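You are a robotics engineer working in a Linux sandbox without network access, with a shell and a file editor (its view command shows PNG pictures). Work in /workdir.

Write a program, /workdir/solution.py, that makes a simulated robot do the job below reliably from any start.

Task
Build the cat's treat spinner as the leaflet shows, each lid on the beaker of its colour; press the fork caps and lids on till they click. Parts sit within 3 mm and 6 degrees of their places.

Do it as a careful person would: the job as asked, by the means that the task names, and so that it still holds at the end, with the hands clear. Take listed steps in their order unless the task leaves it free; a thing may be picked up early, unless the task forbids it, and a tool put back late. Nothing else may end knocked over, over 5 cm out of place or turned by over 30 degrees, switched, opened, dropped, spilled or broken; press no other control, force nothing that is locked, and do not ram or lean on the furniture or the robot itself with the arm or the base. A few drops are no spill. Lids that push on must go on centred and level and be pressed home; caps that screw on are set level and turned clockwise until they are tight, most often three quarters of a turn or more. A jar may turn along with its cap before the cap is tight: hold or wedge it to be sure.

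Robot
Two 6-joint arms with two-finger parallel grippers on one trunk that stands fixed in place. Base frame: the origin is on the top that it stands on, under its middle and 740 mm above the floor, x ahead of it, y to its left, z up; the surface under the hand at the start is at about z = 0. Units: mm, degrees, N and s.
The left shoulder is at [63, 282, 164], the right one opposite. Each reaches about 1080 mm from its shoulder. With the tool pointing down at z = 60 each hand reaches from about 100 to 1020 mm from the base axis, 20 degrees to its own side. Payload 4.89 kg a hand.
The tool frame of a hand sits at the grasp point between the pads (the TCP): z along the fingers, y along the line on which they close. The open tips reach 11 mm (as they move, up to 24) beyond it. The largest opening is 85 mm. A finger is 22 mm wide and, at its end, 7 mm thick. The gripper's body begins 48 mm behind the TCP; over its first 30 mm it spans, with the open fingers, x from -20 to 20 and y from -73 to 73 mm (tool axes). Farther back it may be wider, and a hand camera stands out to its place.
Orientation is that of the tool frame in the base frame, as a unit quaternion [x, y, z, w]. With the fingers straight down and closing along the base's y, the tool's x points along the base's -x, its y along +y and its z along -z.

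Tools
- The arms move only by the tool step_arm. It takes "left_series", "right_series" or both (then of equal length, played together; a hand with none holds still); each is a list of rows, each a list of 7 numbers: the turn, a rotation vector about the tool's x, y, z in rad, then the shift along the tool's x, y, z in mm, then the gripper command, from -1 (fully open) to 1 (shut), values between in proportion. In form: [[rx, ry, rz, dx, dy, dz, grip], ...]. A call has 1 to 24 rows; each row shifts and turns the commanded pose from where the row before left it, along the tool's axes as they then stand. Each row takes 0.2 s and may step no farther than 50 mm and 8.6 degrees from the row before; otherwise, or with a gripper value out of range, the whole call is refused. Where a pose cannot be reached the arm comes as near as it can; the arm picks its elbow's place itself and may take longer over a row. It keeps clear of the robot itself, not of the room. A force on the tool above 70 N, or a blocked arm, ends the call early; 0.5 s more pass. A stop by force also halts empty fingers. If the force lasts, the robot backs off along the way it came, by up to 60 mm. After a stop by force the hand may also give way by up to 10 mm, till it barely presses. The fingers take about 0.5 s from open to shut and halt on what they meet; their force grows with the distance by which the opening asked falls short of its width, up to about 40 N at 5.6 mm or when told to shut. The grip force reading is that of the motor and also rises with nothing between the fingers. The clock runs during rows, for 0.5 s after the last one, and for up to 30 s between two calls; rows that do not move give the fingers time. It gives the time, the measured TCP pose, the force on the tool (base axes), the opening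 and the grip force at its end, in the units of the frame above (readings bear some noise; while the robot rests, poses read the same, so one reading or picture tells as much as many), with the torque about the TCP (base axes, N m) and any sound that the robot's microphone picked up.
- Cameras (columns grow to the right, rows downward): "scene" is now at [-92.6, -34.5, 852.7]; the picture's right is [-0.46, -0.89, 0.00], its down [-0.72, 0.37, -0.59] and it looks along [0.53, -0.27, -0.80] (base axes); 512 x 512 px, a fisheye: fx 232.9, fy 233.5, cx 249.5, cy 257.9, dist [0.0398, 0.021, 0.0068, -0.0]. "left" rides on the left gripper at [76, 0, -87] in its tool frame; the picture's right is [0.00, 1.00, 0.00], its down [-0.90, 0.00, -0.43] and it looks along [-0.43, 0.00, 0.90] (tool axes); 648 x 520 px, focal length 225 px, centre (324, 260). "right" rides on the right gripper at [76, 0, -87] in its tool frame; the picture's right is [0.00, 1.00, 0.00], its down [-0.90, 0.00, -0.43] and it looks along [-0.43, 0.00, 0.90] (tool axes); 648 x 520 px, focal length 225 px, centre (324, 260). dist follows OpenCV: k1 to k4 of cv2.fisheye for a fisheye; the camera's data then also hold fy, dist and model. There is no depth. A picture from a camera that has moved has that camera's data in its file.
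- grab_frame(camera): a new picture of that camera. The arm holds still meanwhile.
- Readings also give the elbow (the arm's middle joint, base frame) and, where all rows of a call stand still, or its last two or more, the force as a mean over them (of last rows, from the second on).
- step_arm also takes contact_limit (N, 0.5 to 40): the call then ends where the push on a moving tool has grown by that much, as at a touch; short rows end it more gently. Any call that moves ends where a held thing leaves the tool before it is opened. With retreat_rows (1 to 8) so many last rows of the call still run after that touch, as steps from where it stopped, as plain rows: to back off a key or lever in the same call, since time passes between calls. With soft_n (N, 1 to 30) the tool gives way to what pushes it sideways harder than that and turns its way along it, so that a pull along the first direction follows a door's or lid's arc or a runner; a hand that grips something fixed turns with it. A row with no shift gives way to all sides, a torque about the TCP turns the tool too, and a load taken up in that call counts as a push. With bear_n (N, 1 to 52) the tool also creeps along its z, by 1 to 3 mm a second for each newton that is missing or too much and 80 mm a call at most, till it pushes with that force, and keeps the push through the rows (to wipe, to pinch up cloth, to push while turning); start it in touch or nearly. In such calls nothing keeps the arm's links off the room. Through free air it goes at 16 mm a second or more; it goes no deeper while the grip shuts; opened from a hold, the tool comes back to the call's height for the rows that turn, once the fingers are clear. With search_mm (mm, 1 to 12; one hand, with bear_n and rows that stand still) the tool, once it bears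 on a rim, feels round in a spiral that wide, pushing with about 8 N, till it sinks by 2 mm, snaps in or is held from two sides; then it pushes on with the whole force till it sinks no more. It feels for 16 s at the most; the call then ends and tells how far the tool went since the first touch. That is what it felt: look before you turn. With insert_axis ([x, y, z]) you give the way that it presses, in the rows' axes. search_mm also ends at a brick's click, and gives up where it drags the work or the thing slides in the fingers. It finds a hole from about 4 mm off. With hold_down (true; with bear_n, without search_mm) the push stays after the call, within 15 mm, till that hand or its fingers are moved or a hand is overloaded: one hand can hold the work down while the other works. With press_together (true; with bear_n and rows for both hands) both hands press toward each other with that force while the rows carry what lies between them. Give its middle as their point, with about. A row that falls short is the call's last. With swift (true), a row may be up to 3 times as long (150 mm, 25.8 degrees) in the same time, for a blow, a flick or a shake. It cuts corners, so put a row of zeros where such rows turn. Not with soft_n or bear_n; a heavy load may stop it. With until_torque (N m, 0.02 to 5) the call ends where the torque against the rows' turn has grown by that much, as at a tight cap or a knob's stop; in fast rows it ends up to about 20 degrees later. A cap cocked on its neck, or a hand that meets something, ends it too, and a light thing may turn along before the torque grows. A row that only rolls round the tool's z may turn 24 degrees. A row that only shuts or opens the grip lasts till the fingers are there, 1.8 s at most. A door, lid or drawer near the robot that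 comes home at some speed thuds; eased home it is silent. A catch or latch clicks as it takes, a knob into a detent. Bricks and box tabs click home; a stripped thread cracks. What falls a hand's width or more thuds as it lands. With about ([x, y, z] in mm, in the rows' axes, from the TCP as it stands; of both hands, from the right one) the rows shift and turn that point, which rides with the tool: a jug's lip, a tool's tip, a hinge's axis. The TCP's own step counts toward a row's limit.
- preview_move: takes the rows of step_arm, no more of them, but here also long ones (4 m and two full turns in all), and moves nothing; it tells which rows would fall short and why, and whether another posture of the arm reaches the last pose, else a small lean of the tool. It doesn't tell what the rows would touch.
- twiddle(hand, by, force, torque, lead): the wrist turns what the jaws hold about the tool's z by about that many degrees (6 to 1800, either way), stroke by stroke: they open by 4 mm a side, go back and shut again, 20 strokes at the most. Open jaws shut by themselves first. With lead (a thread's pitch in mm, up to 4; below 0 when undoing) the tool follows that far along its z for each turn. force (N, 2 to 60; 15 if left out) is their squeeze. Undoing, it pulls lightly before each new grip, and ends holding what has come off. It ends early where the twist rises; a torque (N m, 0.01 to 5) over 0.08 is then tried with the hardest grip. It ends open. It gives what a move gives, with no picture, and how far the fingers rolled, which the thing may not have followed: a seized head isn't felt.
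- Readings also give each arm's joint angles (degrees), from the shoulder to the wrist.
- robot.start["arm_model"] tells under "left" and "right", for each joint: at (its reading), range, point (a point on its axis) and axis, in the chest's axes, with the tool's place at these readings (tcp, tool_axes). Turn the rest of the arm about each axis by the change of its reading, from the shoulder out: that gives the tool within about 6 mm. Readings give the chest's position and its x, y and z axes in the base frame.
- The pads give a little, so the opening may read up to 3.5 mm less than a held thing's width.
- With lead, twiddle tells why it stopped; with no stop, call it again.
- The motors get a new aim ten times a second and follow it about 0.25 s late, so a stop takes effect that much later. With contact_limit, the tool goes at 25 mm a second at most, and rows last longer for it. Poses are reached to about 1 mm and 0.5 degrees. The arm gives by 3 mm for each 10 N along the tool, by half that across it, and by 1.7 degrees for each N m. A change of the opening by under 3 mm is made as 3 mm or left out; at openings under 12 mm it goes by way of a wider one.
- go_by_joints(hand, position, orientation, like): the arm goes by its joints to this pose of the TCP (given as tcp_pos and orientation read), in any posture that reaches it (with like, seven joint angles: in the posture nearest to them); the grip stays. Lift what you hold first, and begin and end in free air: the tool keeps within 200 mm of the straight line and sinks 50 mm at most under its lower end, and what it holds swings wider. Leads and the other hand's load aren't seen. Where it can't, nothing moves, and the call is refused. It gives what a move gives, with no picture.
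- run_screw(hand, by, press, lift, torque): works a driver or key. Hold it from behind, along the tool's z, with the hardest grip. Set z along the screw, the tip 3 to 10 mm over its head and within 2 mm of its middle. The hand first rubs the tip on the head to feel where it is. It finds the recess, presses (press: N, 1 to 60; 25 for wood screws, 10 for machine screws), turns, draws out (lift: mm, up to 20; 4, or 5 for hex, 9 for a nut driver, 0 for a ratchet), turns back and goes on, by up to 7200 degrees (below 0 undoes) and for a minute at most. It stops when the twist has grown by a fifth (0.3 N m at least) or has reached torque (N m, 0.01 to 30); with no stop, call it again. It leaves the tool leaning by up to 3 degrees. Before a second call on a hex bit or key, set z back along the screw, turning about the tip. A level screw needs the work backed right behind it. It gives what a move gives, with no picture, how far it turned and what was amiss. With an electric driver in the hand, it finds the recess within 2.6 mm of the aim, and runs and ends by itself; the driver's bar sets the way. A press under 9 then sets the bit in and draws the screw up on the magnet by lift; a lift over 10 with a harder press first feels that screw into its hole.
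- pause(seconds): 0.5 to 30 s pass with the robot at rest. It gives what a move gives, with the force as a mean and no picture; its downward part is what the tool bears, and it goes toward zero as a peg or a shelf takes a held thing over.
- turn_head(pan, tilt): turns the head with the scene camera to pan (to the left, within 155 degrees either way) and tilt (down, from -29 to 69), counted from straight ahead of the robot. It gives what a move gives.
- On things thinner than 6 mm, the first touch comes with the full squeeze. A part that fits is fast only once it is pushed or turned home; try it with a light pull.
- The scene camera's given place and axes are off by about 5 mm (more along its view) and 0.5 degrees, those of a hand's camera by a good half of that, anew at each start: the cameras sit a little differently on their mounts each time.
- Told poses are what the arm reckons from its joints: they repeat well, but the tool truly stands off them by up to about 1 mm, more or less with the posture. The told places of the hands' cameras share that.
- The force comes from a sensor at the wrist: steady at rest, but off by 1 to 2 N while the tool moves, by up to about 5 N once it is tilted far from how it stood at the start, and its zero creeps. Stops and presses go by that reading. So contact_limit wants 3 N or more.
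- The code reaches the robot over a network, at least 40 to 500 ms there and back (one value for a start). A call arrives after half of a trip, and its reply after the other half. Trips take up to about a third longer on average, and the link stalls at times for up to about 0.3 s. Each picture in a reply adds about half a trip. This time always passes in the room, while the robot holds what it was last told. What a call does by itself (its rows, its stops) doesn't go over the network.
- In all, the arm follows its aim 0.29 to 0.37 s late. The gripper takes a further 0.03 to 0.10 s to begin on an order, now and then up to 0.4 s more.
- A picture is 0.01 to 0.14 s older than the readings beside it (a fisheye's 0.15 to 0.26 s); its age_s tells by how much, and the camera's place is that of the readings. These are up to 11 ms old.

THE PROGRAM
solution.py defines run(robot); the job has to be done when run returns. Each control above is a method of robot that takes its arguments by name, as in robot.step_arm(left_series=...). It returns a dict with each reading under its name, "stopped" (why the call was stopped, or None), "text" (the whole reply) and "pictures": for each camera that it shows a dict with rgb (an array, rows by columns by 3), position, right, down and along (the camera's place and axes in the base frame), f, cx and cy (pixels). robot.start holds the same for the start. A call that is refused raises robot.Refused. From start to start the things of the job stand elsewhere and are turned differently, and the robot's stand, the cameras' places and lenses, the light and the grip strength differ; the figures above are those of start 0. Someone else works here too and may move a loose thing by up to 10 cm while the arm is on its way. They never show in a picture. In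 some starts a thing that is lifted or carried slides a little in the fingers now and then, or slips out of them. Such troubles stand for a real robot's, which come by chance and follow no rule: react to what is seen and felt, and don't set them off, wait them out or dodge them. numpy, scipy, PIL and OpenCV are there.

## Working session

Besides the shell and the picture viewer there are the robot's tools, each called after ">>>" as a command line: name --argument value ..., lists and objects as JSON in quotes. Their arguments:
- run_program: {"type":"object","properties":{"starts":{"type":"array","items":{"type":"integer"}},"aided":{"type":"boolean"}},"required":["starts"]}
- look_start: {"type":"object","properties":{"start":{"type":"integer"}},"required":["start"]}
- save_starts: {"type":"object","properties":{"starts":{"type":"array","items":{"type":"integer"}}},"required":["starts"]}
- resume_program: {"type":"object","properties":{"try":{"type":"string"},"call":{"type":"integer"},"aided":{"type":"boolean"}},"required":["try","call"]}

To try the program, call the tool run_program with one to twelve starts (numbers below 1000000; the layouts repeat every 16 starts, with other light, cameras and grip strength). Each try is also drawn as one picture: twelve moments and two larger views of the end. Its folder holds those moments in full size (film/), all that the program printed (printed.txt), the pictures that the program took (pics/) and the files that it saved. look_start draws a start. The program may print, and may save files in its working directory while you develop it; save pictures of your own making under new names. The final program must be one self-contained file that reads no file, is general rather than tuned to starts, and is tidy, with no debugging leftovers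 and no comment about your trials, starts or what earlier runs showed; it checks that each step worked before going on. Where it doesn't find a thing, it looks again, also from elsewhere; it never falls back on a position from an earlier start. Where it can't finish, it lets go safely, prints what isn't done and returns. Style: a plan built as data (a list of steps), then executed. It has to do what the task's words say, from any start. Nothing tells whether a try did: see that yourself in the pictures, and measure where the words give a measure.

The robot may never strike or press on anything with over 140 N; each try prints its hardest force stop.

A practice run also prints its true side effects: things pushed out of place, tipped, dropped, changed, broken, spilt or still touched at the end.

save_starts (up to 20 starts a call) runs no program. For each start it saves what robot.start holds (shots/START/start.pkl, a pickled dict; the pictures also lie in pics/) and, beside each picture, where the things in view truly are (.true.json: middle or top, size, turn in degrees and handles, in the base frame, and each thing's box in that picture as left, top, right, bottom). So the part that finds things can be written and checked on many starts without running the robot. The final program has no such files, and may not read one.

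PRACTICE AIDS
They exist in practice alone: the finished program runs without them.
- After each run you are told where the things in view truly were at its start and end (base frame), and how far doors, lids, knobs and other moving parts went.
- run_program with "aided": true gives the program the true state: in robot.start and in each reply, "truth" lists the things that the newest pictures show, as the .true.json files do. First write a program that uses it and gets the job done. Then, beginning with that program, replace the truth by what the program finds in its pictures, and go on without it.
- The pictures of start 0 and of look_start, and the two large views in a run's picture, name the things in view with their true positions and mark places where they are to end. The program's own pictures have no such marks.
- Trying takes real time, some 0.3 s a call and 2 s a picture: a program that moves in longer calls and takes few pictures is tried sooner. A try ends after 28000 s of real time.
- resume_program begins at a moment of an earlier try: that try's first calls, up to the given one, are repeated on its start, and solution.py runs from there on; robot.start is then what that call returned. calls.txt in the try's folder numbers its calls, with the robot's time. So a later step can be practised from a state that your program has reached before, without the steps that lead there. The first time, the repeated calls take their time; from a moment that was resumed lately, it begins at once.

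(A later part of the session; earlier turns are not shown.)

```bash
cd /workdir && cat dev/src/44_*.py dev/src/46_*.py dev/src/50_*.py
```

```text
# ---------------------------------------------------------------- searching the pictures

CELL, LAYER, LAYERS = 4.0, 8.0, 17
AGREEMENT = (0.35, 0.85)
Guess = namedtuple("Guess", "score pose")


class Votes:
    """How far the views agree that a paint fills each cell of a grid over part of the table."""

    def __init__(self, views, low, high):
        self.views, self.low = views, low
        self.size = (LAYERS, *(int(count) for count in np.ceil((high - low) / CELL)))

    def grids(self, paints, hiding):
        """A grid for each paint, from the pixels that none of the hiding things covers."""
        sums = np.zeros((*self.size, len(paints) + 1), np.int16)
        for view in self.views:
            clear = FULL_PAINT * view.clear_of(hiding).astype(np.int16)
            image = np.dstack([np.minimum(view.paints[paint], clear) for paint in paints] + [clear])
            for k, layer in enumerate(sums):
                plane = np.c_[(0, CELL, 0), (CELL, 0, 0), (*self.low, 3 + LAYER * k)]
                layer += cv2.warpPerspective(image, view.homography(plane), self.size[:0:-1],
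                                             flags=cv2.INTER_NEAREST | cv2.WARP_INVERSE_MAP)
        counts = sums[..., -1] / np.float32(FULL_PAINT)
        trust = np.minimum(counts / min(len(self.views), 3), 1)
        return {paint: trust * ramp(sums[..., k] / np.maximum(FULL_PAINT * counts, 1), *AGREEMENT)
                for k, paint in enumerate(paints)}

    def guesses(self, grids, probes, poses):
        """The places where a thing may stand in one of these poses, the best first."""
        pad = int(max(np.abs(apply(np.array(poses), p)[..., :2]).max() for _, p, _ in probes) / CELL) + 2
        grids = {paint: np.pad(grid, ((0, 0), (pad, pad), (pad, pad))) for paint, grid in grids.items()}
        _, rows, columns = self.size
        best, which = np.zeros((rows, columns), np.float32), np.zeros((rows, columns), int)
        for index, pose in enumerate(poses):
            score = np.zeros_like(best)
            for paint, points, weight in probes:
                cells = np.round((apply(pose, points) - (0, 0, 3)) / (CELL, CELL, LAYER)).astype(int)
                cells = cells[cells[:, 2] < LAYERS] + (pad, pad, 0)
                total = np.zeros_like(best)
                for (i, j, k), count in zip(*np.unique(np.maximum(cells, 0), axis=0, return_counts=True)):
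                    total += grids[paint][k, i:i + rows, j:j + columns] * np.float32(count)
                score += total * np.float32(weight / max(len(cells), 1))
            which[score > best] = index
            best = np.maximum(best, score)
        best += 0.01 * cv2.GaussianBlur(best, (0, 0), 2)  # A level top then has only one peak.
        peaks = np.argwhere((best == cv2.dilate(best, np.ones((9, 9)))) & (best > 0.1))
        return [Guess(best[peak], shift(*(self.low + CELL * np.array(peak))) @ poses[which[peak]])
                for peak in sorted(map(tuple, peaks), key=lambda peak: -best[peak])]
# ---------------------------------------------------------------- what stands where

TABLE_LENGTH, TABLE_DEPTH, LEFT_WALL_GAP = 1400.0, 850.0, 170.0
SURE, LIKELY, GONE, FAINT_OUTLINE = 0.62, 0.45, 0.3, 0.15
NEARLY_FLAT, IN_SEAT = np.array([20, 20, 1.0, 0.15, 0.15, 20]), np.array([0.6, 0.6, 8, 2, 2, 2])


def tilt_of(pose):
    return angle_between(pose[:3, 2], UP)


def levelled(pose):
    return flat(pose[0, 3], pose[1, 3], yaw_of(pose))


class World:
    """The table and the things on it, as far as the pictures have shown them."""

    def __init__(self):
        self.things = make_things()
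        self.base = self.things[0]
        self.mounts = {hand: np.eye(4) for hand in HANDS}
        self.far, self.left, self.measured = 2000.0, 2000.0, False

    def known(self, *skip):
        return [t for t in self.things if t.pose is not None and t not in skip]

    def lost(self):
        return [t for t in self.things if t.pose is None and t.seat is None]

    def loose(self):
        return [t for t in self.known() if t.seat is None]

    def missing(self, name):
        """The name of what is not at hand to build in such a part, if anything."""
        at_hand = [thing.name for thing in self.loose()]
        return next((wanted for wanted in ("base", name) if wanted not in at_hand), None)

    def built_in(self):
        return [t for t in self.things if t.seat is not None]

    def part_in(self, seat):
        return next((t for t in self.things if t.seat is seat), None)

    def group(self, thing):
        """The thing with all that moves with it."""
        return [thing] + (self.built_in() if thing is self.base else [])

    def put(self, thing, pose):
        thing.pose = pose
        for part in self.group(thing)[1:]:
            part.pose = None if pose is None else pose @ part.seat

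    def lose(self, thing):
        thing.near = thing.middle
        self.put(thing, None)

    def blocks(self, *skip):
        walls = [Block(shift(x=self.far + 100), np.array([100, 3000, 3000]), 0.0),
                 Block(shift(y=self.left + LEFT_WALL_GAP + 100), np.array([3000, 100, 3000]), 0.0)]
        return walls + [block for thing in self.known(*skip) for block in thing.blocks()]

    def bounds(self):
        return np.array([self.far - TABLE_DEPTH, self.left - TABLE_LENGTH]), np.array([self.far, self.left])

    def measure_table(self, views):
        """Find the table's far and left edges, beyond which the walls stand."""
        along, across = np.arange(450.0, 1100, 4), np.arange(0.0, 1, 0.01)
        strips = [np.dstack(np.broadcast_arrays(along[:, None], 1000 * across - 550, 0)),
                  np.dstack(np.broadcast_arrays(450 * across + 130, along[:, None], 0))]
        edges = []
        for points in strips:
            pixels = [view.project(points) for view in views]
            seen = [view.sees(p) for view, p in zip(views, pixels)]
            wood = sum(s * (1 - v.paint("bare", p)) for v, p, s in zip(views, pixels, seen))
            share = np.percentile(wood / np.maximum(sum(seen), 1), 75, axis=1)
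            edges.append(along[np.cumsum(share - 0.5).argmax()])
        (self.far, self.left), self.measured = edges, True
        for view in views:
            view.keep_to_table(*self.bounds())

    def search(self, views, middle=None, span=None, passes=((SURE, False), (LIKELY, True))):
        """Look for the lost things: on the whole table, or within a span of a place. Each pass
        tells the evidence needed and whether things may rest in unusual ways."""
        low, high = self.bounds()
        if middle is not None:
            low, high = np.maximum(low, middle[:2] - span), np.minimum(high, middle[:2] + span)
        if (high - low).min() < 4 * CELL:
            return
        votes = Votes(views, low, high)
        for needed, anyhow in passes:
            for name in dict.fromkeys(t.name for t in self.lost()):
                lost = [t for t in self.lost() if t.name == name]
                for pose in self._candidates(votes, lost[0], len(lost), anyhow):
                    if lost and self._confirm(views, lost[0], pose, needed):
                        lost.pop(0)

    def _probes(self, thing):
        if thing is not self.base:
            return thing.shape.probes()
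        parts = self.built_in()
        probes = [(paint, apply(part.seat, points), weight / len(parts))
                  for part in parts for paint, points, weight in part.shape.probes()]
        if not any(part.kind == "upright" for part in parts):
            for spots, weight in (([(3, 8), (-3, 8), (3, -8), (-3, -8)], 1.0),
                                  ([(20, 0), (-20, 0), (0, 26), (0, -26)], -1.0)):
                points = [(x + dx, SOCKETS_Y + dy, BASE_TOP) for x in SOCKETS_X for dx, dy in spots]
                probes.append(("hole", np.array(points), weight))
        return probes

    def _candidates(self, votes, thing, count, anyhow):
        """Fitted poses that the thing may have, the best first: standing on the table as usual,
        or resting anyhow on the table or the base."""
        shape, probes, guesses = thing.shape, self._probes(thing), []
        count += 5 if thing is self.base else 1  # The row of sockets also fits when turned or shifted.
        grids = votes.grids({paint for paint, _, _ in probes}, self.known(self.base))
        rests = shape.rests if anyhow else shape.rests[:1]
        supports = [0.0, BASE_TOP - 3] if len(rests) > 1 and self.base.pose is not None else [0.0]
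        for support, rest in itertools.product(supports, rests):
            poses = [shape.resting(turn("z", yaw) @ rest, support=support) for yaw in shape.yaws]
            guesses += votes.guesses(grids, probes, poses)[:count]
        guesses = sorted(guesses, key=lambda guess: -guess.score)[:3 * count if anyhow else count]
        found = [self._try(votes.views, thing, guess.pose) for guess in guesses]
        self.put(thing, None)
        return [pose for _, pose in sorted(found, key=lambda entry: -entry[0])]

    def _try(self, views, thing, pose):
        """Fit the thing from a guessed pose, and turned from it; the best evidence and its pose."""
        usual = tilt_of(pose) < 1 and abs(pose[2, 3]) < 1
        spins = [0] if thing.shape.radius > 100 else [0, 45, -45, 90] if usual else [0, 180]
        best, mounts = (0.0, pose), dict(self.mounts)
        for spin in spins:
            middle = apply(best[1], thing.shape.middle)
            self.put(thing, shift(*middle) @ turn("z", spin) @ shift(*-middle) @ best[1])
            group, scene = self.group(thing), self.known()
            body = Body(group, shift(*middle), ON_TABLE)
            fit(views, [body], scene, (8, 5, 3), calibrate=thing is self.base)
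            if not usual and evidence(views, group, scene)[0] > 0.2:
                self.fit_freely(views, thing)
                self._slide_along(views, thing)
            merit = evidence(views, group, scene)[0] + 0.1 * usual
            self.mounts.update(mounts)
            best = max(best, (merit, thing.pose), key=lambda entry: entry[0])
            if not 0.3 < best[0] < 0.85:
                break
        return best

    def _slide_along(self, views, thing):
        """Where a thing fits only in part, try whether it lies farther along its length."""
        def merit(pose):
            thing.pose = pose
            return evidence(views, [thing], self.known())[0]

        start, length = thing.pose, np.eye(3)[np.ptp(thing.shape.corners, axis=0).argmax()]
        if 0.3 < merit(start) < 0.7 and thing.shape.radius > 40:
            thing.pose = max((start @ shift(*(along * length)) for along in range(-56, 57, 4)), key=merit)
            self.fit_freely(views, thing)

    def fit_freely(self, views, thing):
        """Fit a thing that may lie or lean anyhow; lay it flat where it is nearly so."""
        fit(views, [loose(thing, ANYHOW)], self.known(), (7, 5, 3, 2))
        up = thing.pose[2, :3]
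        axis = np.eye(3)[np.abs(up).argmax()] * np.sign(up[np.abs(up).argmax()])
        if thing.kind in ROUND and abs(up[2]) < 0.7:
            axis = unit(up * (1, 1, 0))
        lean = np.cross(thing.pose[:3, :3] @ axis, UP)
        laid = thing.shape.resting(twist(np.r_[0, 0, 0, np.degrees(lean)]) @ thing.pose, *thing.middle[:2])
        if angle_between(up, axis) < 4 and abs((laid - thing.pose)[2, 3]) < 4:
            thing.pose = laid
            fit(views, [loose(thing)], self.known(), (3, 2))

    def _can_rest(self, thing):
        """Whether a thing takes no other's place, and lies flat on the table or leans on something."""
        blocks, points = self.blocks(thing), apply(thing.pose, thing.shape.outline())
        up, lowest = np.abs(thing.pose[2, :3]), points[:, 2].min()
        level = up.max() > 0.99 or thing.kind in ROUND and up[2] < 0.3
        leans = any(block_distance(points, block).min() < 6 for block in blocks)
        return (all(block_distance(thing.middle, block) > 2 for block in blocks)
                and lowest > -6 and (leans or level and lowest < 6))

    def _confirm(self, views, thing, pose, needed):
        self.put(thing, pose)
        if thing is self.base:
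            fit(views, [Body(self.group(thing), shift(*thing.middle), ON_TABLE)], self.known(),
                calibrate=not self.built_in())
        merit, count = evidence(views, self.group(thing), self.known())
        merit += FAINT_OUTLINE * (thing.kind == "leaflet")
        if not (merit > needed and count > 20 and (thing.kind not in PARTS or self._can_rest(thing))):
            self.put(thing, None)
            return False
        flipped = thing.pose @ shift(*thing.shape.middle) @ turn("x", 180) @ shift(*-thing.shape.middle)
        if len(thing.shape.marks):
            gain = mark_contrast(views, thing, flipped) - mark_contrast(views, thing, thing.pose)
            thing.pose = flipped if gain > (0.25 if thing.kind == "lid" else 0.1) else thing.pose
        return True

    def calibrate(self, views):
        """Fit the cameras' mounts and all loose things together."""
        things = [t for t in self.known() if t.kind != "leaflet" and t.seat is None]
        fit(views, [loose(t) for t in things], self.known(), (4, 3, 2, 2), calibrate=True)

    def track(self, views, thing):
        """Fit a thing anew. False, leaving it as it was, if the last view does not show it there."""
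        before, group, slack = thing.pose, self.group(thing), ON_TABLE
        if thing is self.base:
            self.put(thing, levelled(before))
            slack = NEARLY_FLAT
        elif thing.kind == "lid" and tilt_of(before) < 5:
            slack = ON_TABLE * (1, 1, 1, 1, 1, 0)
        fit(views, [Body(group, shift(*thing.middle), slack)], self.known(), (9, 5, 3, 2))
        merit, count = evidence(views[-1:], group, self.known())
        there = merit > LIKELY and count > 12
        if not there:
            self.put(thing, before)
        return there

    def missed(self, views, *skip):
        """The loose things near the camera which these pictures should show but do not."""
        gone = []
        for thing in self.loose():
            near = [view for view in views if np.linalg.norm(thing.middle - view.pose[:3, 3]) < 400
                    and view.sees(view.project(thing.middle[None]))[0]]
            if near and thing not in skip and thing.kind != "leaflet":
                merit, count = evidence(near, self.group(thing), self.known())
                if merit < GONE and count > 30 and not self.track(near, thing):
                    gone.append(thing)
        return gone

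    def sits(self, views, thing):
        """Whether the pictures show a built-in part in its seat."""
        self.track(views, self.base)
        seat = thing.pose = self.base.pose @ thing.seat
        fit(views, [Body([thing], shift(*thing.middle), IN_SEAT)], self.known(), (8, 5, 3, 2))
        off, merit = untwist(inverse(seat) @ thing.pose), evidence(views, [thing], self.known())[0]
        thing.pose = seat
        return (merit > GONE and off[2] < 4 and np.linalg.norm(off[:2]) < 3
                and np.linalg.norm(off[3:5]) < min(6, 180 / thing.shape.radius))

    def unseat(self, views, thing):
        """Count a part as loose again, and find how it lies askew on its seat."""
        seat, thing.seat, fits = thing.pose, None, []
        for x, y in ((0, 0), (4, 0), (-4, 0), (0, 4), (0, -4)):
            thing.pose = seat @ shift(x, y, 4)
            self.fit_freely(views, thing)
            fits.append((evidence(views, [thing], self.known())[0], thing.pose))
        merit, thing.pose = max(fits, key=lambda entry: entry[0])
        if merit < GONE:
            self.lose(thing)

    def crowding(self, thing, within=45):
        """The loose parts near a thing, the nearest first."""
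        outlines = {other: apply(other.pose, other.shape.outline())
                    for other in self.loose() if other is not thing and other.kind in PARTS}
        gaps = {other: min(block_distance(points, block).min() for block in thing.blocks())
                for other, points in outlines.items()}
        return sorted((other for other in gaps if gaps[other] < within), key=gaps.get)

    def leaning_on(self, thing):
        """The loose parts that rest on this one."""
        return [other for other in self.crowding(thing, 5) if np.abs(other.pose[2, :3]).max() < 0.998]
# ---------------------------------------------------------------- moving the arms

ROW_MM, ROW_DEGREES, CALL_ROWS = 48.0, 8.3, 24


class Rig:
    """The robot, with what was last asked of each arm and what it last read."""

    def __init__(self, robot):
        self.robot, self.reply, self.clicks = robot, robot.start, 0
        self.offset = {hand: np.eye(4) for hand in HANDS}
        self.asked = {hand: self.pose(hand) for hand in HANDS}
        self.opening = {hand: FULL_OPENING for hand in HANDS}

    def pose(self, hand):
        rotation = Rotation.from_quat(self.reply[hand + "_orientation"]).as_matrix()
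        return frame(rotation, self.reply[hand + "_tcp_pos"]) @ self.offset[hand]

    def width(self, hand):
        return self.reply[hand + "_grip_width"]

    def correct(self, hand, tool):
        """From now on read the hand's pose so that it agrees with this finer measure of it."""
        change = inverse(self.pose(hand)) @ tool
        self.offset[hand], self.asked[hand] = self.offset[hand] @ change, self.asked[hand] @ change

    def picture(self, hand):
        return self._listen(self.robot.grab_frame(camera=hand))["pictures"][hand]

    def step(self, hand, poses, **options):
        """One call of step_arm; True if it ran to its end."""
        series = {hand + "_series": self._rows(hand, poses)}
        self.reply = self._listen(self.robot.step_arm(**series, **options))
        whole = not (self.reply["stopped"] or "out of reach" in self.reply["text"])
        lag = np.abs(untwist(inverse(poses[-1]) @ self.pose(hand))) / np.repeat([1.5, 0.5], 3)
        if not whole or "bear_n" in options:
            self.asked[hand] = self.pose(hand)
        elif "contact_limit" in options:
            self.asked[hand] = poses[-1]
        else:
            self.asked[hand] = blend(poses[-1], self.pose(hand), 1.0 if lag.max() > 1 else 0.25)
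        return whole

    def follow(self, hand, way, pace=ROW_MM, **options):
        """Move through these poses in rows of at most pace mm; True if the hand got there."""
        poses = self._paced([self.asked[hand]] + list(way), pace)
        return all(self.step(hand, poses[i:i + CALL_ROWS], **options)
                   for i in range(0, len(poses), CALL_ROWS))

    def grip(self, hand, opening):
        self.opening[hand] = min(opening, FULL_OPENING)
        self.step(hand, [self.asked[hand]])
        return self.width(hand)

    def reachable(self, hand, pose):
        """Whether the robot itself finds the straight way to this pose within its reach."""
        rows = self._rows(hand, self._paced([self.asked[hand], pose], 20)[:CALL_ROWS])
        return "fall short" not in self.robot.preview_move(**{hand + "_series": rows})["text"]

    def _listen(self, reply):
        self.clicks += any(word in str(reply.get("heard")) for word in ("snap", "click"))
        return reply

    def _rows(self, hand, poses):
        grip = 1 - 2 * self.opening[hand] / FULL_OPENING
        steps = [untwist(inverse(a) @ b) for a, b in zip([self.asked[hand]] + poses, poses)]
        return [np.radians(s[3:]).tolist() + s[:3].tolist() + [float(grip)] for s in steps]

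    @staticmethod
    def _paced(way, pace):
        steps = np.array([untwist(inverse(a) @ b) for a, b in zip(way, way[1:])])
        cost = np.maximum(np.linalg.norm(steps[:, :3], axis=1) / pace,
                          np.linalg.norm(steps[:, 3:], axis=1) / ROW_DEGREES) + 1e-6
        marks = np.linspace(0, cost.sum(), int(np.ceil(cost.sum())) + 1)[1:-1]
        places = np.interp(marks, np.r_[0, np.cumsum(cost)], np.arange(len(way)))
        return [blend(way[int(p)], way[int(p) + 1], p % 1) for p in places] + [way[-1]]
```

```bash
cd /workdir && cat dev/src/60_*.py
```

```text
# ---------------------------------------------------------------- choosing grasps and places

Hold = namedtuple("Hold", "point yaw width cost seats")
Grasp = namedtuple("Grasp", "pose width cost seats stands")
Move = namedtuple("Move", "cost hand thing grasp width park goal")
Put = namedtuple("Put", "cost goal park")
Failure = namedtuple("Failure", "hand tool park")

# Where the pads may take each kind of part; with some holds it can only be set down elsewhere.
HOLDS = dict(
    trough=[Hold((x, 0, 17), 0, 50, abs(x) / 25, True) for x in range(-80, 81, 20)],
    upright=[Hold((0, 0, z), yaw, width, abs(z - 100) / 40 + yaw / 90, z == 100)
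             for z in (100, 56, 14) for yaw, width in ((0, 30), (90, 18))],
    beaker=[Hold((0, 0, z), yaw, 50, (70 - z) / 40 + (yaw > 0), (z, yaw) == (70, 0))
            for z, step in ((70, 30), (28, 15), (14, 15)) for yaw in range(0, 180, step)],
    cap=[Hold((0, 0, 10), 0, 36.8, 0, True), Hold((0, 0, 10), 90, 24, 1, False)],
    lid=[Hold((0, 0, 10), 0, 56.8, 0, True)])
LOWEST_TIPS = dict(trough=11.0, upright=3.0, beaker=3.0, cap=3.5, lid=3.5)
# The tips press nearly shut, so that they cannot wedge in the dish on top of a lid.
PRESS_OPENING, PRESS_HEIGHT = 12.0, dict(cap=17.0, lid=11.0)
BITE, PLAY, MOST_TILT, MOST_SEATING_TILT = 12.0, 14.0, 62.0, 45.0
FAR_LOOKS, NEAR_LOOK, LIFT, HOVER, DRAW_BACK = (130.0, 75.0), 45.0, 14.0, 55.0, shift(z=-60)
SWITCH_COST, FAILURE_COST = 0.4, 2.0
# Where an idle hand may wait: the arm's turn toward the middle, the hand's reach and its height.
PARKS = [(0, 360, 400), (-25, 360, 400), (-50, 360, 400), (25, 360, 400), (0, 230, 580), (30, 230, 580),
         (-90, 360, 400)]


def first_of(moves):
    return next(filter(None, moves), None)


def raised(tool, width, floor):
    """The tool pose, raised where that is needed to keep the finger tips above a floor."""
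    corners = [(x, y, tip_reach(width)) for x, y in oblong(PAD_WIDTH, width + 2 * TIP_THICKNESS)]
    return shift(z=max(floor - apply(tool, corners)[:, 2].min(), 0)) @ tool


def rest_for(shape, tool):
    """How a part so held can be set down with a steep hand: standing, or else on its side."""
    over = twist(np.r_[0, 0, 0, 90 * unit(tool[:3, 1] * (1, 1, 0))])
    return shape.resting(next((rest for rest in (np.eye(4), over) if steep(rest @ tool)), inverse(over)))


def clears_table(tool, width):
    balls = hand_balls(width + PLAY)
    return (apply(tool, balls[:, :3])[:, 2] - balls[:, 3]).min() > 1


@functools.cache
def grasps_of(kind, shape):
    """Tool poses in the part's frame with which it can be set down again, the handiest first."""
    grasps = []
    for hold, tilt in itertools.product(HOLDS[kind], range(-150, 151, 15)):
        tool = tool_pose(*hold.point, hold.yaw, tilt) @ shift(z=BITE - tip_reach(hold.width))
        rest, stands = rest_for(shape, tool), abs(tilt) <= MOST_TILT
        tool = raised(rest @ tool, hold.width, LOWEST_TIPS[kind] if stands else 3.0)
        cost = hold.cost + (abs(tilt) / 15) ** 1.3 * (1.3 if tilt > 0 else 0.9)
        if clears_table(tool, hold.width):
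            seats = hold.seats and abs(tilt) <= MOST_SEATING_TILT
            grasps.append(Grasp(inverse(rest) @ tool, hold.width, cost, seats, stands))
    return sorted(grasps, key=lambda grasp: grasp.cost)


def spins_of(thing):
    """The turns about its axis that leave a part as it was."""
    return [turn("z", yaw) for yaw in range(0, 360, 15 if thing.kind == "lid" else 180)]


def steep(tool):
    """Whether the fingers point down well enough and close nearly level."""
    return angle_between(tool[:3, 2], -UP) <= MOST_TILT and abs(tool[2, 1]) < 0.2


def park_pose(hand, park):
    pan, reach, height = park
    x, y, z = apply(flat(*SHOULDER[:2], pan), (reach, WRIST_SIDEWAYS, height)) * MIRROR[hand]
    return tool_pose(x, y, z, pan * MIRROR[hand][1])


class Planner:
    """Picks the hand, the grasp and the other arm's place for each move of a part."""

    def __init__(self, world, rig):
        self.world, self.rig, self.failures, self.busy = world, rig, [], None
        self.parked = {hand: PARKS[0] for hand in HANDS}
        self.later_pans = {hand: (-np.inf, np.inf) for hand in HANDS}

    def space(self, hand, opening, other_pose=None, skip=(), load=None):
        other = [] if other_pose is None else arm_capsules(OTHER[hand], other_pose, FULL_OPENING)
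        capsules = MAST + [(a, b, radius + margin) for (a, b, radius), margin in zip(other, ARM_MARGINS)]
        return Space(hand, self.rig.pose(hand), opening, self.world.blocks(*skip), capsules, load)

    def parks(self, hand):
        """The places where an idle arm can wait, the handiest first."""
        poses = [park_pose(hand, park) for park in PARKS]
        free = self.space(hand, FULL_OPENING).room(poses) >= AMPLE_ROOM
        pan = np.degrees(joints_for(hand, [self.rig.pose(hand)])[0, 0])
        return (list(itertools.compress(PARKS, free & self._stay_open(hand, poses)))
                or list(itertools.compress(PARKS, free)) or [(pan, 230, 580)])

    def foresee(self, shape, seat):
        """Note how far the arms can turn away from the base once a part stands in this seat."""
        pose = self.world.base.pose @ seat
        blocks = [block._replace(pose=pose @ block.pose) for block in shape.blocks]
        self.later_pans = {hand: free_pans(hand, tool_pose(*pose[:2, 3], 200), blocks) for hand in HANDS}

    def _stay_open(self, hand, tools):
        joints, (low, high) = joints_for(hand, tools), self.later_pans[hand]
        return np.isfinite(joints).all(1) & (low < joints[:, 0]) & (joints[:, 0] < high)

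    def cut_off(self, thing):
        """Whether the part that is built in next will keep the arms from turning to a loose part."""
        if not np.isfinite(list(self.later_pans.values())).any():
            return False
        tools = np.array([shift(z=LIFT) @ thing.pose @ spin @ grasp.pose for spin in spins_of(thing)
                          for grasp in grasps_of(thing.kind, thing.shape) if grasp.cost < 3])
        fitting = {hand: self.space(hand, FULL_OPENING, skip=self.world.known()).room(tools) >= AMPLE_ROOM
                   for hand in HANDS}
        return (np.any(list(fitting.values()))
                and not any((fitting[hand] & self._stay_open(hand, tools)).any() for hand in HANDS))

    def hemming(self):
        """The loose parts that keep an arm from turning on its foot."""
        return [thing for thing in self.world.loose() if thing.kind in PARTS and np.isfinite(
            [free_pans(hand, self.rig.pose(hand), thing.blocks()) for hand in HANDS]).any()]

    def roomiest(self, hand, opening, ways, skip=()):
        """Of some ways, each a list of tool poses: the best one's cost, its index and the other
        arm's place."""
        ways, best = np.array(ways), (np.inf, None, None)
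        rolls = np.nan_to_num(np.abs(joints_for(hand, ways[:, 0])[:, 5]))
        failed = [self._failed_parks(hand, way[0]) for way in ways]
        alone = self.space(hand, opening, skip=skip).room(ways[:, 0]) >= LEAST_ROOM
        parks, present = self.parks(OTHER[hand]) if alone.any() else [], self.parked[OTHER[hand]]
        for park in sorted(parks, key=lambda park: park != present):
            handicaps = (0.2 * rolls + SWITCH_COST * (park != present)
                         + [FAILURE_COST * (len(tried) + tried.count(park)) for tried in failed])
            hopeful = np.flatnonzero(alone & (handicaps < best[0] - 0.5))
            if not len(hopeful):
                continue
            space = self.space(hand, opening, park_pose(OTHER[hand], park), skip)
            room = space.room(ways[hopeful].reshape(-1, 4, 4)).reshape(len(hopeful), -1).min(1)
            costs = np.where(room < LEAST_ROOM, np.inf, np.maximum(AMPLE_ROOM - room, 0))
            costs += handicaps[hopeful]
            if costs.min() < best[0]:
                best = (costs.min(), hopeful[costs.argmin()], park)
        return best

    def _failed_parks(self, hand, tool):
        """The other arm's place in each failure that the hand has had with about this pose."""
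        return [failure.park for failure in self.failures
                if failure.hand == hand and np.abs(untwist(inverse(failure.tool) @ tool)).max() < 12]

    def pick(self, hand, thing, grasp):
        """The best way to take a thing with this grasp, as a move without a goal; or None."""
        tools = [thing.pose @ spin @ grasp.pose for spin in spins_of(thing)]
        tools = np.array([raised(tool, grasp.width, 3.0) for tool in tools if steep(tool)])
        if len(tools):
            space = self.space(hand, grasp.width + PLAY, skip=[thing])
            tools = tools[space.room(shift(z=LIFT) @ tools) >= LEAST_ROOM]
        for extra, far in enumerate(FAR_LOOKS if len(tools) else ()):
            ways = [[tool @ shift(z=-back) for back in (0, 12, *np.linspace(25, far, 4))] for tool in tools]
            cost, index, park = self.roomiest(hand, grasp.width + PLAY, ways)
            if index is not None:
                cost += 3 * extra + SWITCH_COST * (hand != self.busy)
                return Move(cost, hand, thing, inverse(thing.pose) @ tools[index], grasp.width, park, None)
        return None

    def put(self, move, goals):
        """The best of these poses for the part, given how it is held; its cost is infinite if the
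        hand cannot bring it to any."""
        goals = [goal for goal in goals if steep(goal @ move.grasp)]
        if not goals:
            return Put(np.inf, None, None)
        tools = [raised(goal @ move.grasp, move.width, 3.0) for goal in goals]
        ways = [[shift(z=rise) @ tool for rise in (0, 25, HOVER + 20)] + [tool @ DRAW_BACK] for tool in tools]
        cost, index, park = self.roomiest(move.hand, move.width + PLAY, ways, skip=[move.thing])
        return Put(cost, None if index is None else goals[index], park)

    def seats(self, thing, grasp, seat):
        """The poses in which a part so held fills its seat, with the fingers across the row."""
        seats = [seat @ spin for spin in spins_of(thing)]
        if thing.kind == "lid":
            seats = [pose for pose in seats if abs((pose @ grasp)[0, 1]) < 0.13]
        return [self.world.base.pose @ pose for pose in seats]

    def direct(self, thing, seat, ceiling=np.inf):
        """The best move that takes a thing straight to its seat; or None."""
        best = None
        for grasp, hand in itertools.product(grasps_of(thing.kind, thing.shape), HANDS):
            move = grasp.seats and grasp.cost < ceiling and self.pick(hand, thing, grasp)
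            if move and grasp.cost + move.cost < ceiling:
                cost = grasp.cost + move.cost + self.put(move, self.seats(thing, move.grasp, seat)).cost
                if cost < ceiling:
                    best, ceiling = move._replace(cost=cost), cost
        return best

    def press(self, thing):
        """The best way to set the finger tips on top of a built-in part, as a move; or None."""
        moves = []
        for hand, tilt in itertools.product(HANDS, (0, -15, 15, -30, 30)):
            corner = (np.sign(tilt) * PAD_WIDTH / 2, 0, tip_reach(PRESS_OPENING))
            tool = tool_pose(0, 0, PRESS_HEIGHT[thing.kind], 0, tilt) @ inverse(shift(*corner))
            move = Move(0, hand, thing, tool, PRESS_OPENING, None, None)
            put = self.put(move, self.seats(thing, tool, thing.seat))
            cost = put.cost + abs(tilt) / 4 + (hand != self.busy)
            moves += [move._replace(cost=cost, park=put.park, goal=put.goal)] if np.isfinite(cost) else []
        return min(moves, key=lambda move: move.cost, default=None)

    def free_spots(self, thing):
        """Places on the table that are well clear of all else, the handiest first."""
        low, high = self.world.bounds()
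        spots = np.array([(x, y, 10) for x in np.arange(low[0] + 90, high[0] - 90, 30)
                          for y in np.arange(low[1] + 90, high[1] - 90, 30)])
        gap = np.min([block_distance(spots, b) for b in self.world.blocks(thing)], axis=0)
        gap -= np.linalg.norm(thing.shape.corners[:, :2], axis=1).max()
        reach = np.sort([shoulder_distance(hand, spots) for hand in HANDS], 0)
        from_mast = np.linalg.norm(spots[:, :2], axis=1)
        cost = (ramp(gap, 75, 25) * 3 + ramp(reach[0], 360, 230) * 3 + ramp(reach[1], 650, 900) * 2
                + ramp(from_mast, 300, 150) * 3 + np.linalg.norm(spots - thing.middle, axis=1) / 300)
        chosen, free = [], (gap > 25) & (reach[0] > 245) & (from_mast > 180)
        tools = [shift(*spot) @ DOWN for spot in spots]
        free &= np.any([self._stay_open(hand, tools) for hand in HANDS], axis=0)
        for failure in self.failures:
            cost += 2 * FAILURE_COST * (np.linalg.norm(spots[:, :2] - failure.tool[:2, 3], axis=1) < 50)
        for spot in spots[free][np.argsort(cost[free])]:
            if len(chosen) < 6 and all(np.linalg.norm(spot - other) > 70 for other in chosen):
                chosen.append(spot)
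        return chosen

    def picks(self, thing, standing):
        """Moves that take a thing so that it can be set down standing, or only on its side."""
        for grasp, hand in itertools.product(grasps_of(thing.kind, thing.shape), HANDS):
            move = grasp.stands == standing and self.pick(hand, thing, grasp)
            if move:
                yield move._replace(cost=move.cost + grasp.cost)

    def relay(self, thing, seat=None):
        """A move that sets a thing down in a free place, standing or else on its side; or None."""
        for standing, count in ((True, 8), (False, 3)):
            moves = sorted(itertools.islice(self.picks(thing, standing), count), key=lambda move: move.cost)
            if relay := first_of(self.set_down(move, seat) for move in moves):
                return relay
        return None

    def make_room(self, things, seat=None):
        """A move that takes one of these parts to a handier place, or else one that is in their way."""
        others = [other for thing in things for other in self.world.leaning_on(thing)]
        others += self.hemming() if things else []
        others += [other for thing in things for other in self.world.crowding(thing)]
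        return first_of(self.relay(thing, seat if thing in things else None) for thing in things + others
                        if not self.world.leaning_on(thing))

    def set_down(self, move, seat=None):
        """The move with a free place on the table as its goal, from which the part can be brought
        on toward a seat; or None."""
        rest = rest_for(move.thing.shape, move.grasp)
        for spot in self.free_spots(move.thing):
            goals = [flat(*spot[:2], yaw) @ rest for yaw in range(0, 360, 30)]
            for _ in range(2):
                goal = self.put(move, goals).goal
                if goal is None:
                    break
                if self._leads_on(move.thing, goal, seat):
                    return move._replace(goal=goal)
                goals = [other for other in goals if abs((other @ inverse(goal))[0, 0]) < 0.8]
        return None

    def _leads_on(self, thing, pose, seat):
        before, thing.pose = thing.pose, pose
        if seat is None:
            good = not self.cut_off(thing)
        else:
            good = self.direct(thing, seat) if tilt_of(pose) < 1 else first_of(self.picks(thing, True))
        thing.pose = before
        return bool(good)

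    def viewpoints(self, hand, place, load=None, skip=()):
        """Tool poses from which a hand's camera sees a place from near by and from several sides."""
        height = 30 if load is None else 70
        tools = np.array([tool_pose(*place[:2], height, yaw, pitch) @ shift(aside, 0, -back)
                          for yaw in range(0, 360, 30)
                          for pitch, aside, back in ((0, 60, 190), (-25, 0, 220), (20, 0, 220))])
        space = self.space(hand, FULL_OPENING, park_pose(OTHER[hand], self.parked[OTHER[hand]]), skip, load)
        tools = tools[space.room(tools) >= AMPLE_ROOM]
        sides = unit(apply(tools, CAMERA_MOUNT[:3, 3]) - place)[:, :2]
        chosen, gaps = [], np.linalg.norm(sides, axis=1)
        while len(chosen) < 4 and (gaps > 0.25).any():
            chosen.append(gaps.argmax())
            gaps = np.minimum(gaps + (len(chosen) == 1), np.linalg.norm(sides - sides[chosen[-1]], axis=1))
        return sorted(tools[chosen], key=lambda tool: joints_for(hand, [tool])[0, 5])
```

```bash
cd /workdir && cat dev/src/70_*.py | head -250
```

```text
# ---------------------------------------------------------------- doing the job

# Survey poses of the left hand as x, y, z, yaw and pitch; the right hand's are mirrored.
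HIGH_VIEWS = [(480, 286, 330, 0, -10), (300, 286, 330, 0, -25), (280, 60, 330, 0, -20),
              (480, 20, 330, 0, -10)]
ROLLED_VIEWS = [(290, 70, 250, 75, 0), (290, 40, 250, -90, 0), (250, 20, 250, -165, 0)]
MORE_VIEWS = [(560, 430, 330, 0, -10), (260, 680, 330, 40, -20), (330, 470, 330, 0, -25),
              (60, 130, 330, -60, -10), (-20, 150, 330, -90, 10)]
JUST_TAKEN, IN_HAND = np.array([2, 0.4, 0, 0, 0, 0.1]), np.array([0.12, 0.12, 2, 0.05, 0.3, 0.05])
SIDEWAYS = np.array([0.7, 0.7, 0, 0, 0, 0])
# How a load may slip between the pads, and how much better that must fit a picture to be believed.
Slip = namedtuple("Slip", "slack reaches gain")
SINKING = Slip(np.array([0, 0, 8, 0, 0, 0.0]), (14, 7, 4), -0.05)
ROLLING = Slip(np.array([0, 0, 0, 0, 0, 12.0]), (18, 10, 5, 3), 0.04)
SLIDING = Slip(np.array([8, 0, 0, 0, 0, 0.0]), (14, 7, 4), 0.25)
TIPPING = Slip(np.array([3, 0, 3, 0, 10, 0.0]), (14, 7, 4), 0.3)
SLIPS = dict(trough=[SINKING, SLIDING, TIPPING], upright=[SINKING, SLIDING, TIPPING],
             beaker=[SINKING, ROLLING, SLIDING, TIPPING], cap=[SINKING], lid=[SINKING])
PERCHED, TOO_DEEP, SPARE_ROOMS = 100.0, 12.0, (0, 15, 30)
MOST_MOVES, MOST_SETBACKS = 20, 3


class Builder:
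    """Finds the parts, and brings each to its seat."""

    def __init__(self, robot):
        self.rig, self.world = Rig(robot), World()
        self.planner = Planner(self.world, self.rig)
        self.held = None  # The move whose part is in the fingers.
        self.clicked = False  # Whether the last part clicked while it was being pushed.

    # ------------------------------------------------------------ moving

    def load(self, hand):
        """What the hand carries, as balls in the tool frame, and the things that they stand for."""
        if not self.held or self.held.hand != hand:
            return None, []
        points = apply(inverse(self.held.grasp), self.held.thing.shape.outline())
        return np.c_[points, np.ones(len(points))], [self.held.thing]

    def space(self, hand):
        load, skip = self.load(hand)
        opening = self.held.width if skip else self.rig.opening[hand]
        return self.planner.space(hand, opening, self.rig.pose(OTHER[hand]), skip, load)

    def feel(self, hand, way, **options):
        """Move through some poses, minding the load; True if nothing stopped the hand."""
        arrived = self.rig.follow(hand, way, **options)
        if self.held and self.held.hand == hand:
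            self.mind_load()
        return arrived

    def mind_load(self):
        hand, thing = self.held.hand, self.held.thing
        thing.pose = self.rig.pose(hand) @ inverse(self.held.grasp)
        if self.rig.width(hand) < self.held.width - 6 or "left the tool" in str(self.rig.reply["stopped"]):
            self.open_fingers()
            self.world.lose(thing)
            raise Dropped(f"the {thing.name} is not in the fingers")

    def open_fingers(self):
        self.rig.grip(self.held.hand, self.held.width + PLAY)
        self.held = None

    def move(self, hand, way, **options):
        if not self.feel(hand, way, **options):
            raise Trouble(f"the {hand} arm did not get to {way[-1][:3, 3].round()}")

    def travel(self, hand, goal):
        """Go to a pose by a clear way; where the robot stops short, by one with more room."""
        for spare in SPARE_ROOMS:
            legs = self.space(hand).route(self.rig.asked[hand], goal, spare)
            if legs is None:
                break
            if all(self.advance(hand, leg) for leg in legs):
                return
        raise NoWay(f"the {hand} arm has no way to {goal[:3, 3].round()}")

    def advance(self, hand, leg):
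        """Go along one leg of a way. False if the arm is stopped; it then backs off as it came."""
        way = [self.rig.asked[hand]] + leg
        if self.feel(hand, leg):
            return True
        struck = self.rig.reply["stopped"]
        reached = np.argmin([np.linalg.norm(untwist(inverse(pose) @ self.rig.pose(hand))) for pose in way])
        self.feel(hand, way[:max(reached, 1)][:-4:-1], pace=20)
        if struck:
            raise Trouble(f"the {hand} arm met something on its way")
        return False

    def park(self, hand, park=None):
        park = park or self.planner.parks(hand)[0]
        goal = park_pose(hand, park)
        if np.abs(untwist(inverse(goal) @ self.rig.pose(hand))).max() > 5:
            self.travel(hand, goal)
        self.planner.parked[hand] = park

    def make_way(self, hand, park=None):
        """Park the other arm; the hand first draws back if it is in the way."""
        self.planner.busy = hand
        try:
            self.park(OTHER[hand], park)
        except NoWay:
            self.park(hand)
            self.park(OTHER[hand], park)

    # ------------------------------------------------------------ looking

    def look(self, hand, resting=None):
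        """A picture from the hand's camera, which also tells how its load sits in the fingers.
        A load that is not lifted yet comes with the pose in which it rested."""
        picture = self.rig.picture(hand)
        capsules = MAST + [capsule for h in HANDS for capsule in
                           arm_capsules(h, self.rig.pose(h), self.rig.width(h))[:9 if h == hand else None]]
        view = View(picture, hand, self.world.mounts, self.rig.width(hand), capsules)
        self.rig.correct(hand, view.tool)
        if self.held and self.held.hand == hand:
            self.mind_load()
            self.fit_load(view, resting)
            view.clear = view.clear_of([self.held.thing])
        if self.world.measured:
            view.keep_to_table(*self.world.bounds())
        return view

    def fit_load(self, view, resting):
        """Measure where the pads have taken the load, or how it has slipped between them since."""
        thing, scene = self.held.thing, self.world.known()
        across = unit(np.cross(view.tool[:3, 1], UP))
        pads = frame(np.c_[across, np.cross(UP, across), UP],
                     apply(view.tool, (0, 0, tip_reach(self.held.width) - BITE / 2)))
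        slips = SLIPS[thing.kind]
        if resting is not None:
            thing.pose = shift(z=(resting - thing.pose)[2, 3]) @ thing.pose
            slack = JUST_TAKEN + (0, 0, 0, 0, 0, 2 * (thing.kind == "beaker"))
            slips = [Slip(slack, (5, 3, 2, 2), -0.05), Slip(slack, (14, 7, 4, 2, 2), 0.1)]
        merit = evidence([view], [thing], scene)[0]
        for slip in slips:
            before, pivot = thing.pose, thing.pose if slip is ROLLING else pads
            fit([view], [Body([thing], pivot, slip.slack)], scene, slip.reaches)
            if resting is None:
                fit([view], [Body([thing], pads, IN_HAND)], scene, (3, 2))
            after = evidence([view], [thing], scene)[0]
            if after > max(merit + slip.gain, GONE):
                merit = after
            else:
                thing.pose = before
        self.held = self.held._replace(grasp=inverse(thing.pose) @ view.tool)

    def visit(self, hand, poses):
        """Pictures from those of some poses that the hand can get to."""
        views = []
        if not self.load(hand)[1]:
            self.rig.opening[hand] = FULL_OPENING
        for pose in poses:
            if self.space(hand).room([pose])[0] >= LEAST_ROOM:
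                with contextlib.suppress(NoWay):
                    self.travel(hand, pose)
                    views.append(self.look(hand))
        return views

    def tour(self, rows):
        """Pictures from some survey poses, by both hands."""
        views = []
        for hand in HANDS:
            self.make_way(hand)
            side = -MIRROR[hand][1]
            views += self.visit(hand, [tool_pose(*row) for row in np.multiply(rows, (1, side, 1, side, 1))])
        return views

    def survey(self):
        """Find the table and the things, and learn how the cameras sit on the hands."""
        for hand in HANDS:
            self.move(hand, [shift(z=400 - self.rig.pose(hand)[2, 3]) @ self.rig.pose(hand)])
        views = self.tour(HIGH_VIEWS)
        self.world.measure_table(views)
        self.world.search(views, passes=[(SURE, False)])
        views += self.tour(ROLLED_VIEWS)
        self.world.calibrate(views)
        self.world.search(views)
        if self.world.lost():
            views += self.tour(MORE_VIEWS)
            self.world.search(views)
        self.world.calibrate(views)
        for thing in self.world.known():
            if tilt_of(thing.pose) > 1:
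                self.world.lose(thing)
        self.find("base")

    def examine(self, place):
        """Pictures of a place from near by and from several sides."""
        hands = [self.held.hand] if self.held else HANDS
        options = [(self.planner.viewpoints(hand, place, *self.load(hand)), hand) for hand in hands]
        poses, hand = max(options, key=lambda option: (len(option[0]), option[1] == self.planner.busy))
        self.make_way(hand, self.planner.parked[OTHER[hand]])
        return self.visit(hand, poses)

    def find(self, needed):
        """Look for what is lost: near where it was, then all over the table, and that again from
        other places if it is needed now."""
        strays = [thing for thing in self.world.lost() if thing.near is not None]
        for thing in strays:
            place, thing.near = thing.near, None
            if thing.pose is None:
                views = self.examine(place)
                self.notice(*views)
                self.world.search(views, place, 220)
        for change in (0, -50, 50):
            if self.world.missing(needed) or change == 0 and any(thing.pose is None for thing in strays):
                views = self.tour(np.add(HIGH_VIEWS + MORE_VIEWS, (0, 0, change, change, 0)))
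                self.notice(*views)
                self.world.search(views)
        if self.world.missing(needed):
            raise Impasse(f"the {self.world.missing(needed)} is not to be found")

    def notice(self, *views):
        """Count as lost what these pictures no longer show in its place; True if there is any."""
        gone = self.world.missed(views, *([self.held.thing] if self.held else []))
        for thing in gone:
            self.world.lose(thing)
        return bool(gone)

    # ------------------------------------------------------------ taking and putting

    def choose(self, step):
        """The next move toward this step: its part to the seat or to a handier place. Parts that are
        in the way, or that it would cut off from the arms, first go to a free place."""
        things, best = [t for t in self.world.loose() if t.name == step.part], None
        self.planner.foresee(things[0].shape, step.seat)
        cut_off = [t for t in self.world.loose()
                   if t.kind in PARTS and t not in things and self.planner.cut_off(t)]
        for thing in things:
            if not self.world.leaning_on(thing) and thing.pose[2, 3] < PERCHED:
                best = self.planner.direct(thing, step.seat, best.cost if best else np.inf) or best
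        best = self.planner.make_room(cut_off) or best or self.planner.make_room(things, step.seat)
        if not best:
            for thing in things:
                self.world.lose(thing)
            raise Trouble(f"no grasp fits the {step.part}")
        return best

    def take(self, move):
        hand, thing = move.hand, move.thing
        self.planner.failures.append(Failure(hand, thing.pose @ move.grasp, move.park))
        self.make_way(hand, move.park)
        self.rig.opening[hand] = move.width + PLAY
        looks = [thing.pose @ move.grasp @ shift(z=-back) for back in FAR_LOOKS]
        self.travel(hand, looks[int(self.space(hand).room(looks)[0] < LEAST_ROOM)])
        for back in (NEAR_LOOK, 25):
            view = self.look(hand)
            if not self.world.track([view], thing):
```

```bash
cd /workdir && tail -n +251 dev/src/70_*.py; cat dev/src/80_*.py
```

```text
                self.world.lose(thing)
            if thing.pose is None or self.notice(view):
                raise Trouble(f"things are not as they were round the {thing.name}")
            tool = thing.pose @ move.grasp
            room = self.space(hand).room([tool @ shift(z=-gap) for gap in (0, 20, NEAR_LOOK)]).min()
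            if room < 0.5 or back == NEAR_LOOK and not self.rig.reachable(hand, tool):
                raise Trouble(f"there is no room to take the {thing.name} so")
            self.move(hand, [tool @ shift(z=-back)], pace=25)
        if not self.feel(hand, [tool], pace=5, contact_limit=8):
            self.move(hand, [tool @ DRAW_BACK])
            self.world.lose(thing)
            raise Trouble(f"the fingers met something at the {thing.name}")
        if abs(self.rig.grip(hand, 0) - move.width) > 4:
            self.rig.grip(hand, move.width + PLAY)
            self.move(hand, [tool @ DRAW_BACK])
            self.world.lose(thing)
            raise Trouble(f"the fingers did not close on the {thing.name} as they should")
        self.planner.failures.pop()
        self.held = move
        self.look(hand, resting=tool @ inverse(move.grasp))
        if not self.feel(hand, [shift(z=LIFT) @ tool], pace=5, contact_limit=10):
            self.release()
            raise Trouble(f"the {thing.name} is held fast")

    def bring(self, goals, height):
        """Carry the load to a height over the best of these poses, and return that pose."""
        put = self.planner.put(self.held, goals)
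        if put.goal is None:
            raise Trouble(f"the {self.held.thing.name} cannot be brought there as it is held")
        self.planner.failures.append(Failure(self.held.hand, put.goal @ self.held.grasp, put.park))
        self.make_way(self.held.hand, put.park)
        self.travel(self.held.hand, shift(z=height) @ put.goal @ self.held.grasp)
        if not self.rig.reachable(self.held.hand, put.goal @ self.held.grasp):
            raise Trouble(f"the place for the {self.held.thing.name} is out of reach")
        self.planner.failures.pop()
        return put.goal

    def lower(self, goal, depth, force):
        """Lower the load toward a pose, at most so far past it, till it meets this force. Returns
        how far above the pose it ends."""
        hand = self.held.hand
        self.feel(hand, [shift(z=-depth) @ goal @ self.held.grasp], pace=1.6, contact_limit=force)
        return (self.held.thing.pose - goal)[2, 3]

    def release(self):
        """Let go of the load where it is, draw back, and return a picture of it."""
        hand, tool = self.held.hand, self.rig.pose(self.held.hand)
        if np.linalg.norm((self.rig.asked[hand] - tool)[:3, 3]) > 2:
            self.rig.follow(hand, [tool], pace=4)
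        self.open_fingers()
        self.move(hand, [tool @ DRAW_BACK], pace=15)
        return self.look(hand)

    def set_down(self):
        """Put the load down in a free place on the table."""
        move = self.held if self.held.goal is not None else self.planner.set_down(self.held)
        self.held = self.held._replace(goal=None)
        if move is None:
            raise Trouble(f"there is no place to set the {self.held.thing.name} down")
        goal = self.bring([move.goal], HOVER)
        if self.notice(self.look(move.hand)):
            raise Trouble("things have moved round the free place")
        self.move(move.hand, [shift(z=8) @ goal @ self.held.grasp], pace=20)
        self.lower(goal, 8, 4)
        view = self.release()
        move.thing.pose = goal
        if not self.world.track([view], move.thing):
            self.world.lose(move.thing)

    # ------------------------------------------------------------ building in

    def aim(self, views, step, spin):
        """Where the pictures show the seat, given how the parts that take the new one stand."""
        base = self.world.base
        if not self.world.track(views, base):
            self.world.lose(base)
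            raise Trouble("the base is not where it was")
        offsets = []
        for host in self.world.built_in():
            if host.kind == step.host and abs(host.seat[0, 3] - step.seat[0, 3]) < 50:
                fit(views, [Body([host], host.pose, SIDEWAYS)], self.world.known(), (4, 2.5, 2))
                offsets.append((host.pose - base.pose @ host.seat)[:3, 3])
        return shift(*np.mean(offsets or [np.zeros(3)], axis=0)) @ base.pose @ step.seat @ spin

    def line_up(self, step, spin):
        """Come down to just over the seat, looking on the way; returns the load's pose in the seat."""
        views = []
        for gap in (7, 3):
            views.append(self.look(self.held.hand))
            goal = self.aim(views, step, spin)
            self.move(self.held.hand, [shift(z=step.entry + gap) @ goal @ self.held.grasp], pace=15)
        return goal

    def push_home(self, step, goal):
        """Push the load down into its seat; where it bears on the rim, feel round for the way in."""
        hand, thing = self.held.hand, self.held.thing
        left = self.lower(goal, TOO_DEEP + 2, 6)
        if step.push and left < step.entry - 1 and not self.rig.clicks:
            left = self.lower(goal, 3 + 0.3 * step.push - min(left, 0), step.push)
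        if left > step.play and not self.rig.clicks:
            way_down = (-UP @ self.rig.pose(hand)[:3, :3]).tolist()
            self.rig.step(hand, [self.rig.asked[hand]] * 3, bear_n=max(step.push, 10), search_mm=4,
                          insert_axis=way_down)
            self.feel(hand, [self.rig.pose(hand)])
            left = (thing.pose - goal)[2, 3]
        self.clicked = self.rig.clicks > 0
        if not (self.clicked or -TOO_DEEP < left <= step.play):
            self.feel(hand, [shift(z=step.entry + 15 - left) @ self.rig.pose(hand)], pace=5, contact_limit=10)
            if left < 0:
                self.world.lose(self.world.base)
            raise Trouble(f"the {thing.name} stopped {left:+.0f} mm from the height of its seat")

    def insert(self, step):
        """Bring the load into its seat and let go of it. A load that drops over it may fall in."""
        thing = self.held.thing
        goal = self.bring(self.planner.seats(thing, self.held.grasp, step.seat), step.entry + HOVER)
        spin = inverse(self.world.base.pose @ step.seat) @ goal
        self.rig.clicks, self.clicked = 0, False
        try:
            self.push_home(step, self.line_up(step, spin))
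        except Dropped as trouble:
            print(f"{step.part}: {trouble}")
        thing.pose, thing.seat = self.world.base.pose @ step.seat @ spin, step.seat
        views = [self.release()] if self.held else []
        if not (step.clicks and self.rig.clicks):
            self.check(thing, views)

    def check(self, thing, views):
        """Make sure that a part sits in its seat; if it does not, it counts as loose again."""
        if not (views and self.world.sits(views, thing)):
            views = self.examine(thing.middle)
            if not self.world.sits(views, thing):
                self.world.unseat(views, thing)
                raise Trouble(f"the {thing.name} does not sit in its place")

    def press(self, thing):
        """Press a part in its seat with the finger tips on its top, till it clicks."""
        move = self.planner.press(thing)
        if move is None:
            raise Trouble(f"no hand can press the {thing.name}")
        hand, tool = move.hand, move.goal @ move.grasp
        self.planner.failures.append(Failure(hand, tool, move.park))
        self.make_way(hand, move.park)
        self.rig.opening[hand] = move.width
        self.travel(hand, shift(z=30) @ tool)
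        self.move(hand, [shift(z=10) @ tool], pace=8)
        for force in (25, 40):
            self.rig.follow(hand, [shift(z=-4 - 0.3 * force) @ tool], pace=1.6, contact_limit=force)
            if self.rig.clicks:
                break
        self.rig.follow(hand, [shift(z=30) @ tool], pace=12)
        if not self.rig.clicks:
            self.world.unseat(self.examine(thing.middle), thing)
            raise Trouble(f"the {thing.name} did not click")
        self.planner.failures.pop()

    def build_in(self, step):
        """Do one step of the plan, trying again after each trouble."""
        setbacks = 0
        for _ in range(MOST_MOVES):
            try:
                if not self.world.part_in(step.seat):
                    self.find(step.part)
                    if not self.held:
                        setbacks = 0
                        self.take(self.choose(step))
                    for_seat = self.held.goal is None and self.held.thing.name == step.part
                    if not for_seat or setbacks >= MOST_SETBACKS:
                        self.set_down()
                        continue
                    self.insert(step)
                if step.clicks and not self.clicked:
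                    self.press(self.world.part_in(step.seat))
                return
            except Trouble as trouble:
                setbacks += 1
                print(f"{step.part}: {trouble}")
        raise Impasse(f"the {step.part} could not be built in")

    def let_go(self):
        """Set the load down in a free place, or else on whatever lies under it."""
        try:
            self.set_down()
        except Trouble:
            if self.held:
                thing = self.held.thing
                self.lower(thing.shape.resting(thing.pose, *thing.middle[:2]), 8, 4)
                self.release()

    def finish(self):
        """Put down what is still held, and draw both hands clear."""
        for hand in sorted(HANDS, key=lambda hand: hand != self.planner.busy):
            try:
                if self.held:
                    self.let_go()
                self.park(hand)
            except Trouble as trouble:
                print(f"While drawing back: {trouble}")
# ---------------------------------------------------------------- the plan

Step = namedtuple("Step", "stage part seat entry play push clicks host")
BEAKERS_X = (SOCKETS_X[1:] + SOCKETS_X[:-1]) / 2

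# For each part: its picture in the leaflet, its seat on the base, how far above that it begins to
# enter, how far above it the part may seem to stop, how hard it is then pushed home (N), whether
# it clicks, and the kind of part that takes it.
PLAN = (
    [Step(2, "trough", shift(0, RECESS_Y, 20), 7, 2.2, 0, False, None)]
    + [Step(3, "upright", shift(x, SOCKETS_Y, 9), 18, 5, 14, False, None) for x in SOCKETS_X]
    + [Step(4, f"{colour} beaker", shift(x, SOCKETS_Y, 51), 19, 5, 0, False, "upright")
       for colour, x in zip(COLOURS, BEAKERS_X)]
    + [Step(5, "cap", shift(x, SOCKETS_Y, 116.5), 5.5, 2.8, 24, True, "upright") for x in SOCKETS_X]
    + [Step(6, f"{colour} lid", shift(x, SOCKETS_Y, 123), 8, 3.5, 24, True, "beaker")
       for colour, x in zip(COLOURS, BEAKERS_X)])


def in_order(steps, base_pose):
    """The leaflet's order; within a picture, parts that would hem in a shoulder come last."""
    def shoulder_gap(step):
        return min(300, *(shoulder_distance(hand, (base_pose @ step.seat)[:3, 3]) for hand in HANDS))

    return sorted(steps, key=lambda step: (step.stage, -shoulder_gap(step)))


def run(robot):
    builder, steps = Builder(robot), PLAN
    try:
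        builder.survey()
        steps = in_order(steps, builder.world.base.pose)
        while steps:
            builder.build_in(steps[0])
            steps.pop(0)
    except (Trouble, Impasse, robot.Refused) as trouble:
        print(f"Stopped: {trouble}. Not built in: {', '.join(step.part for step in steps)}.")
    builder.finish()
```

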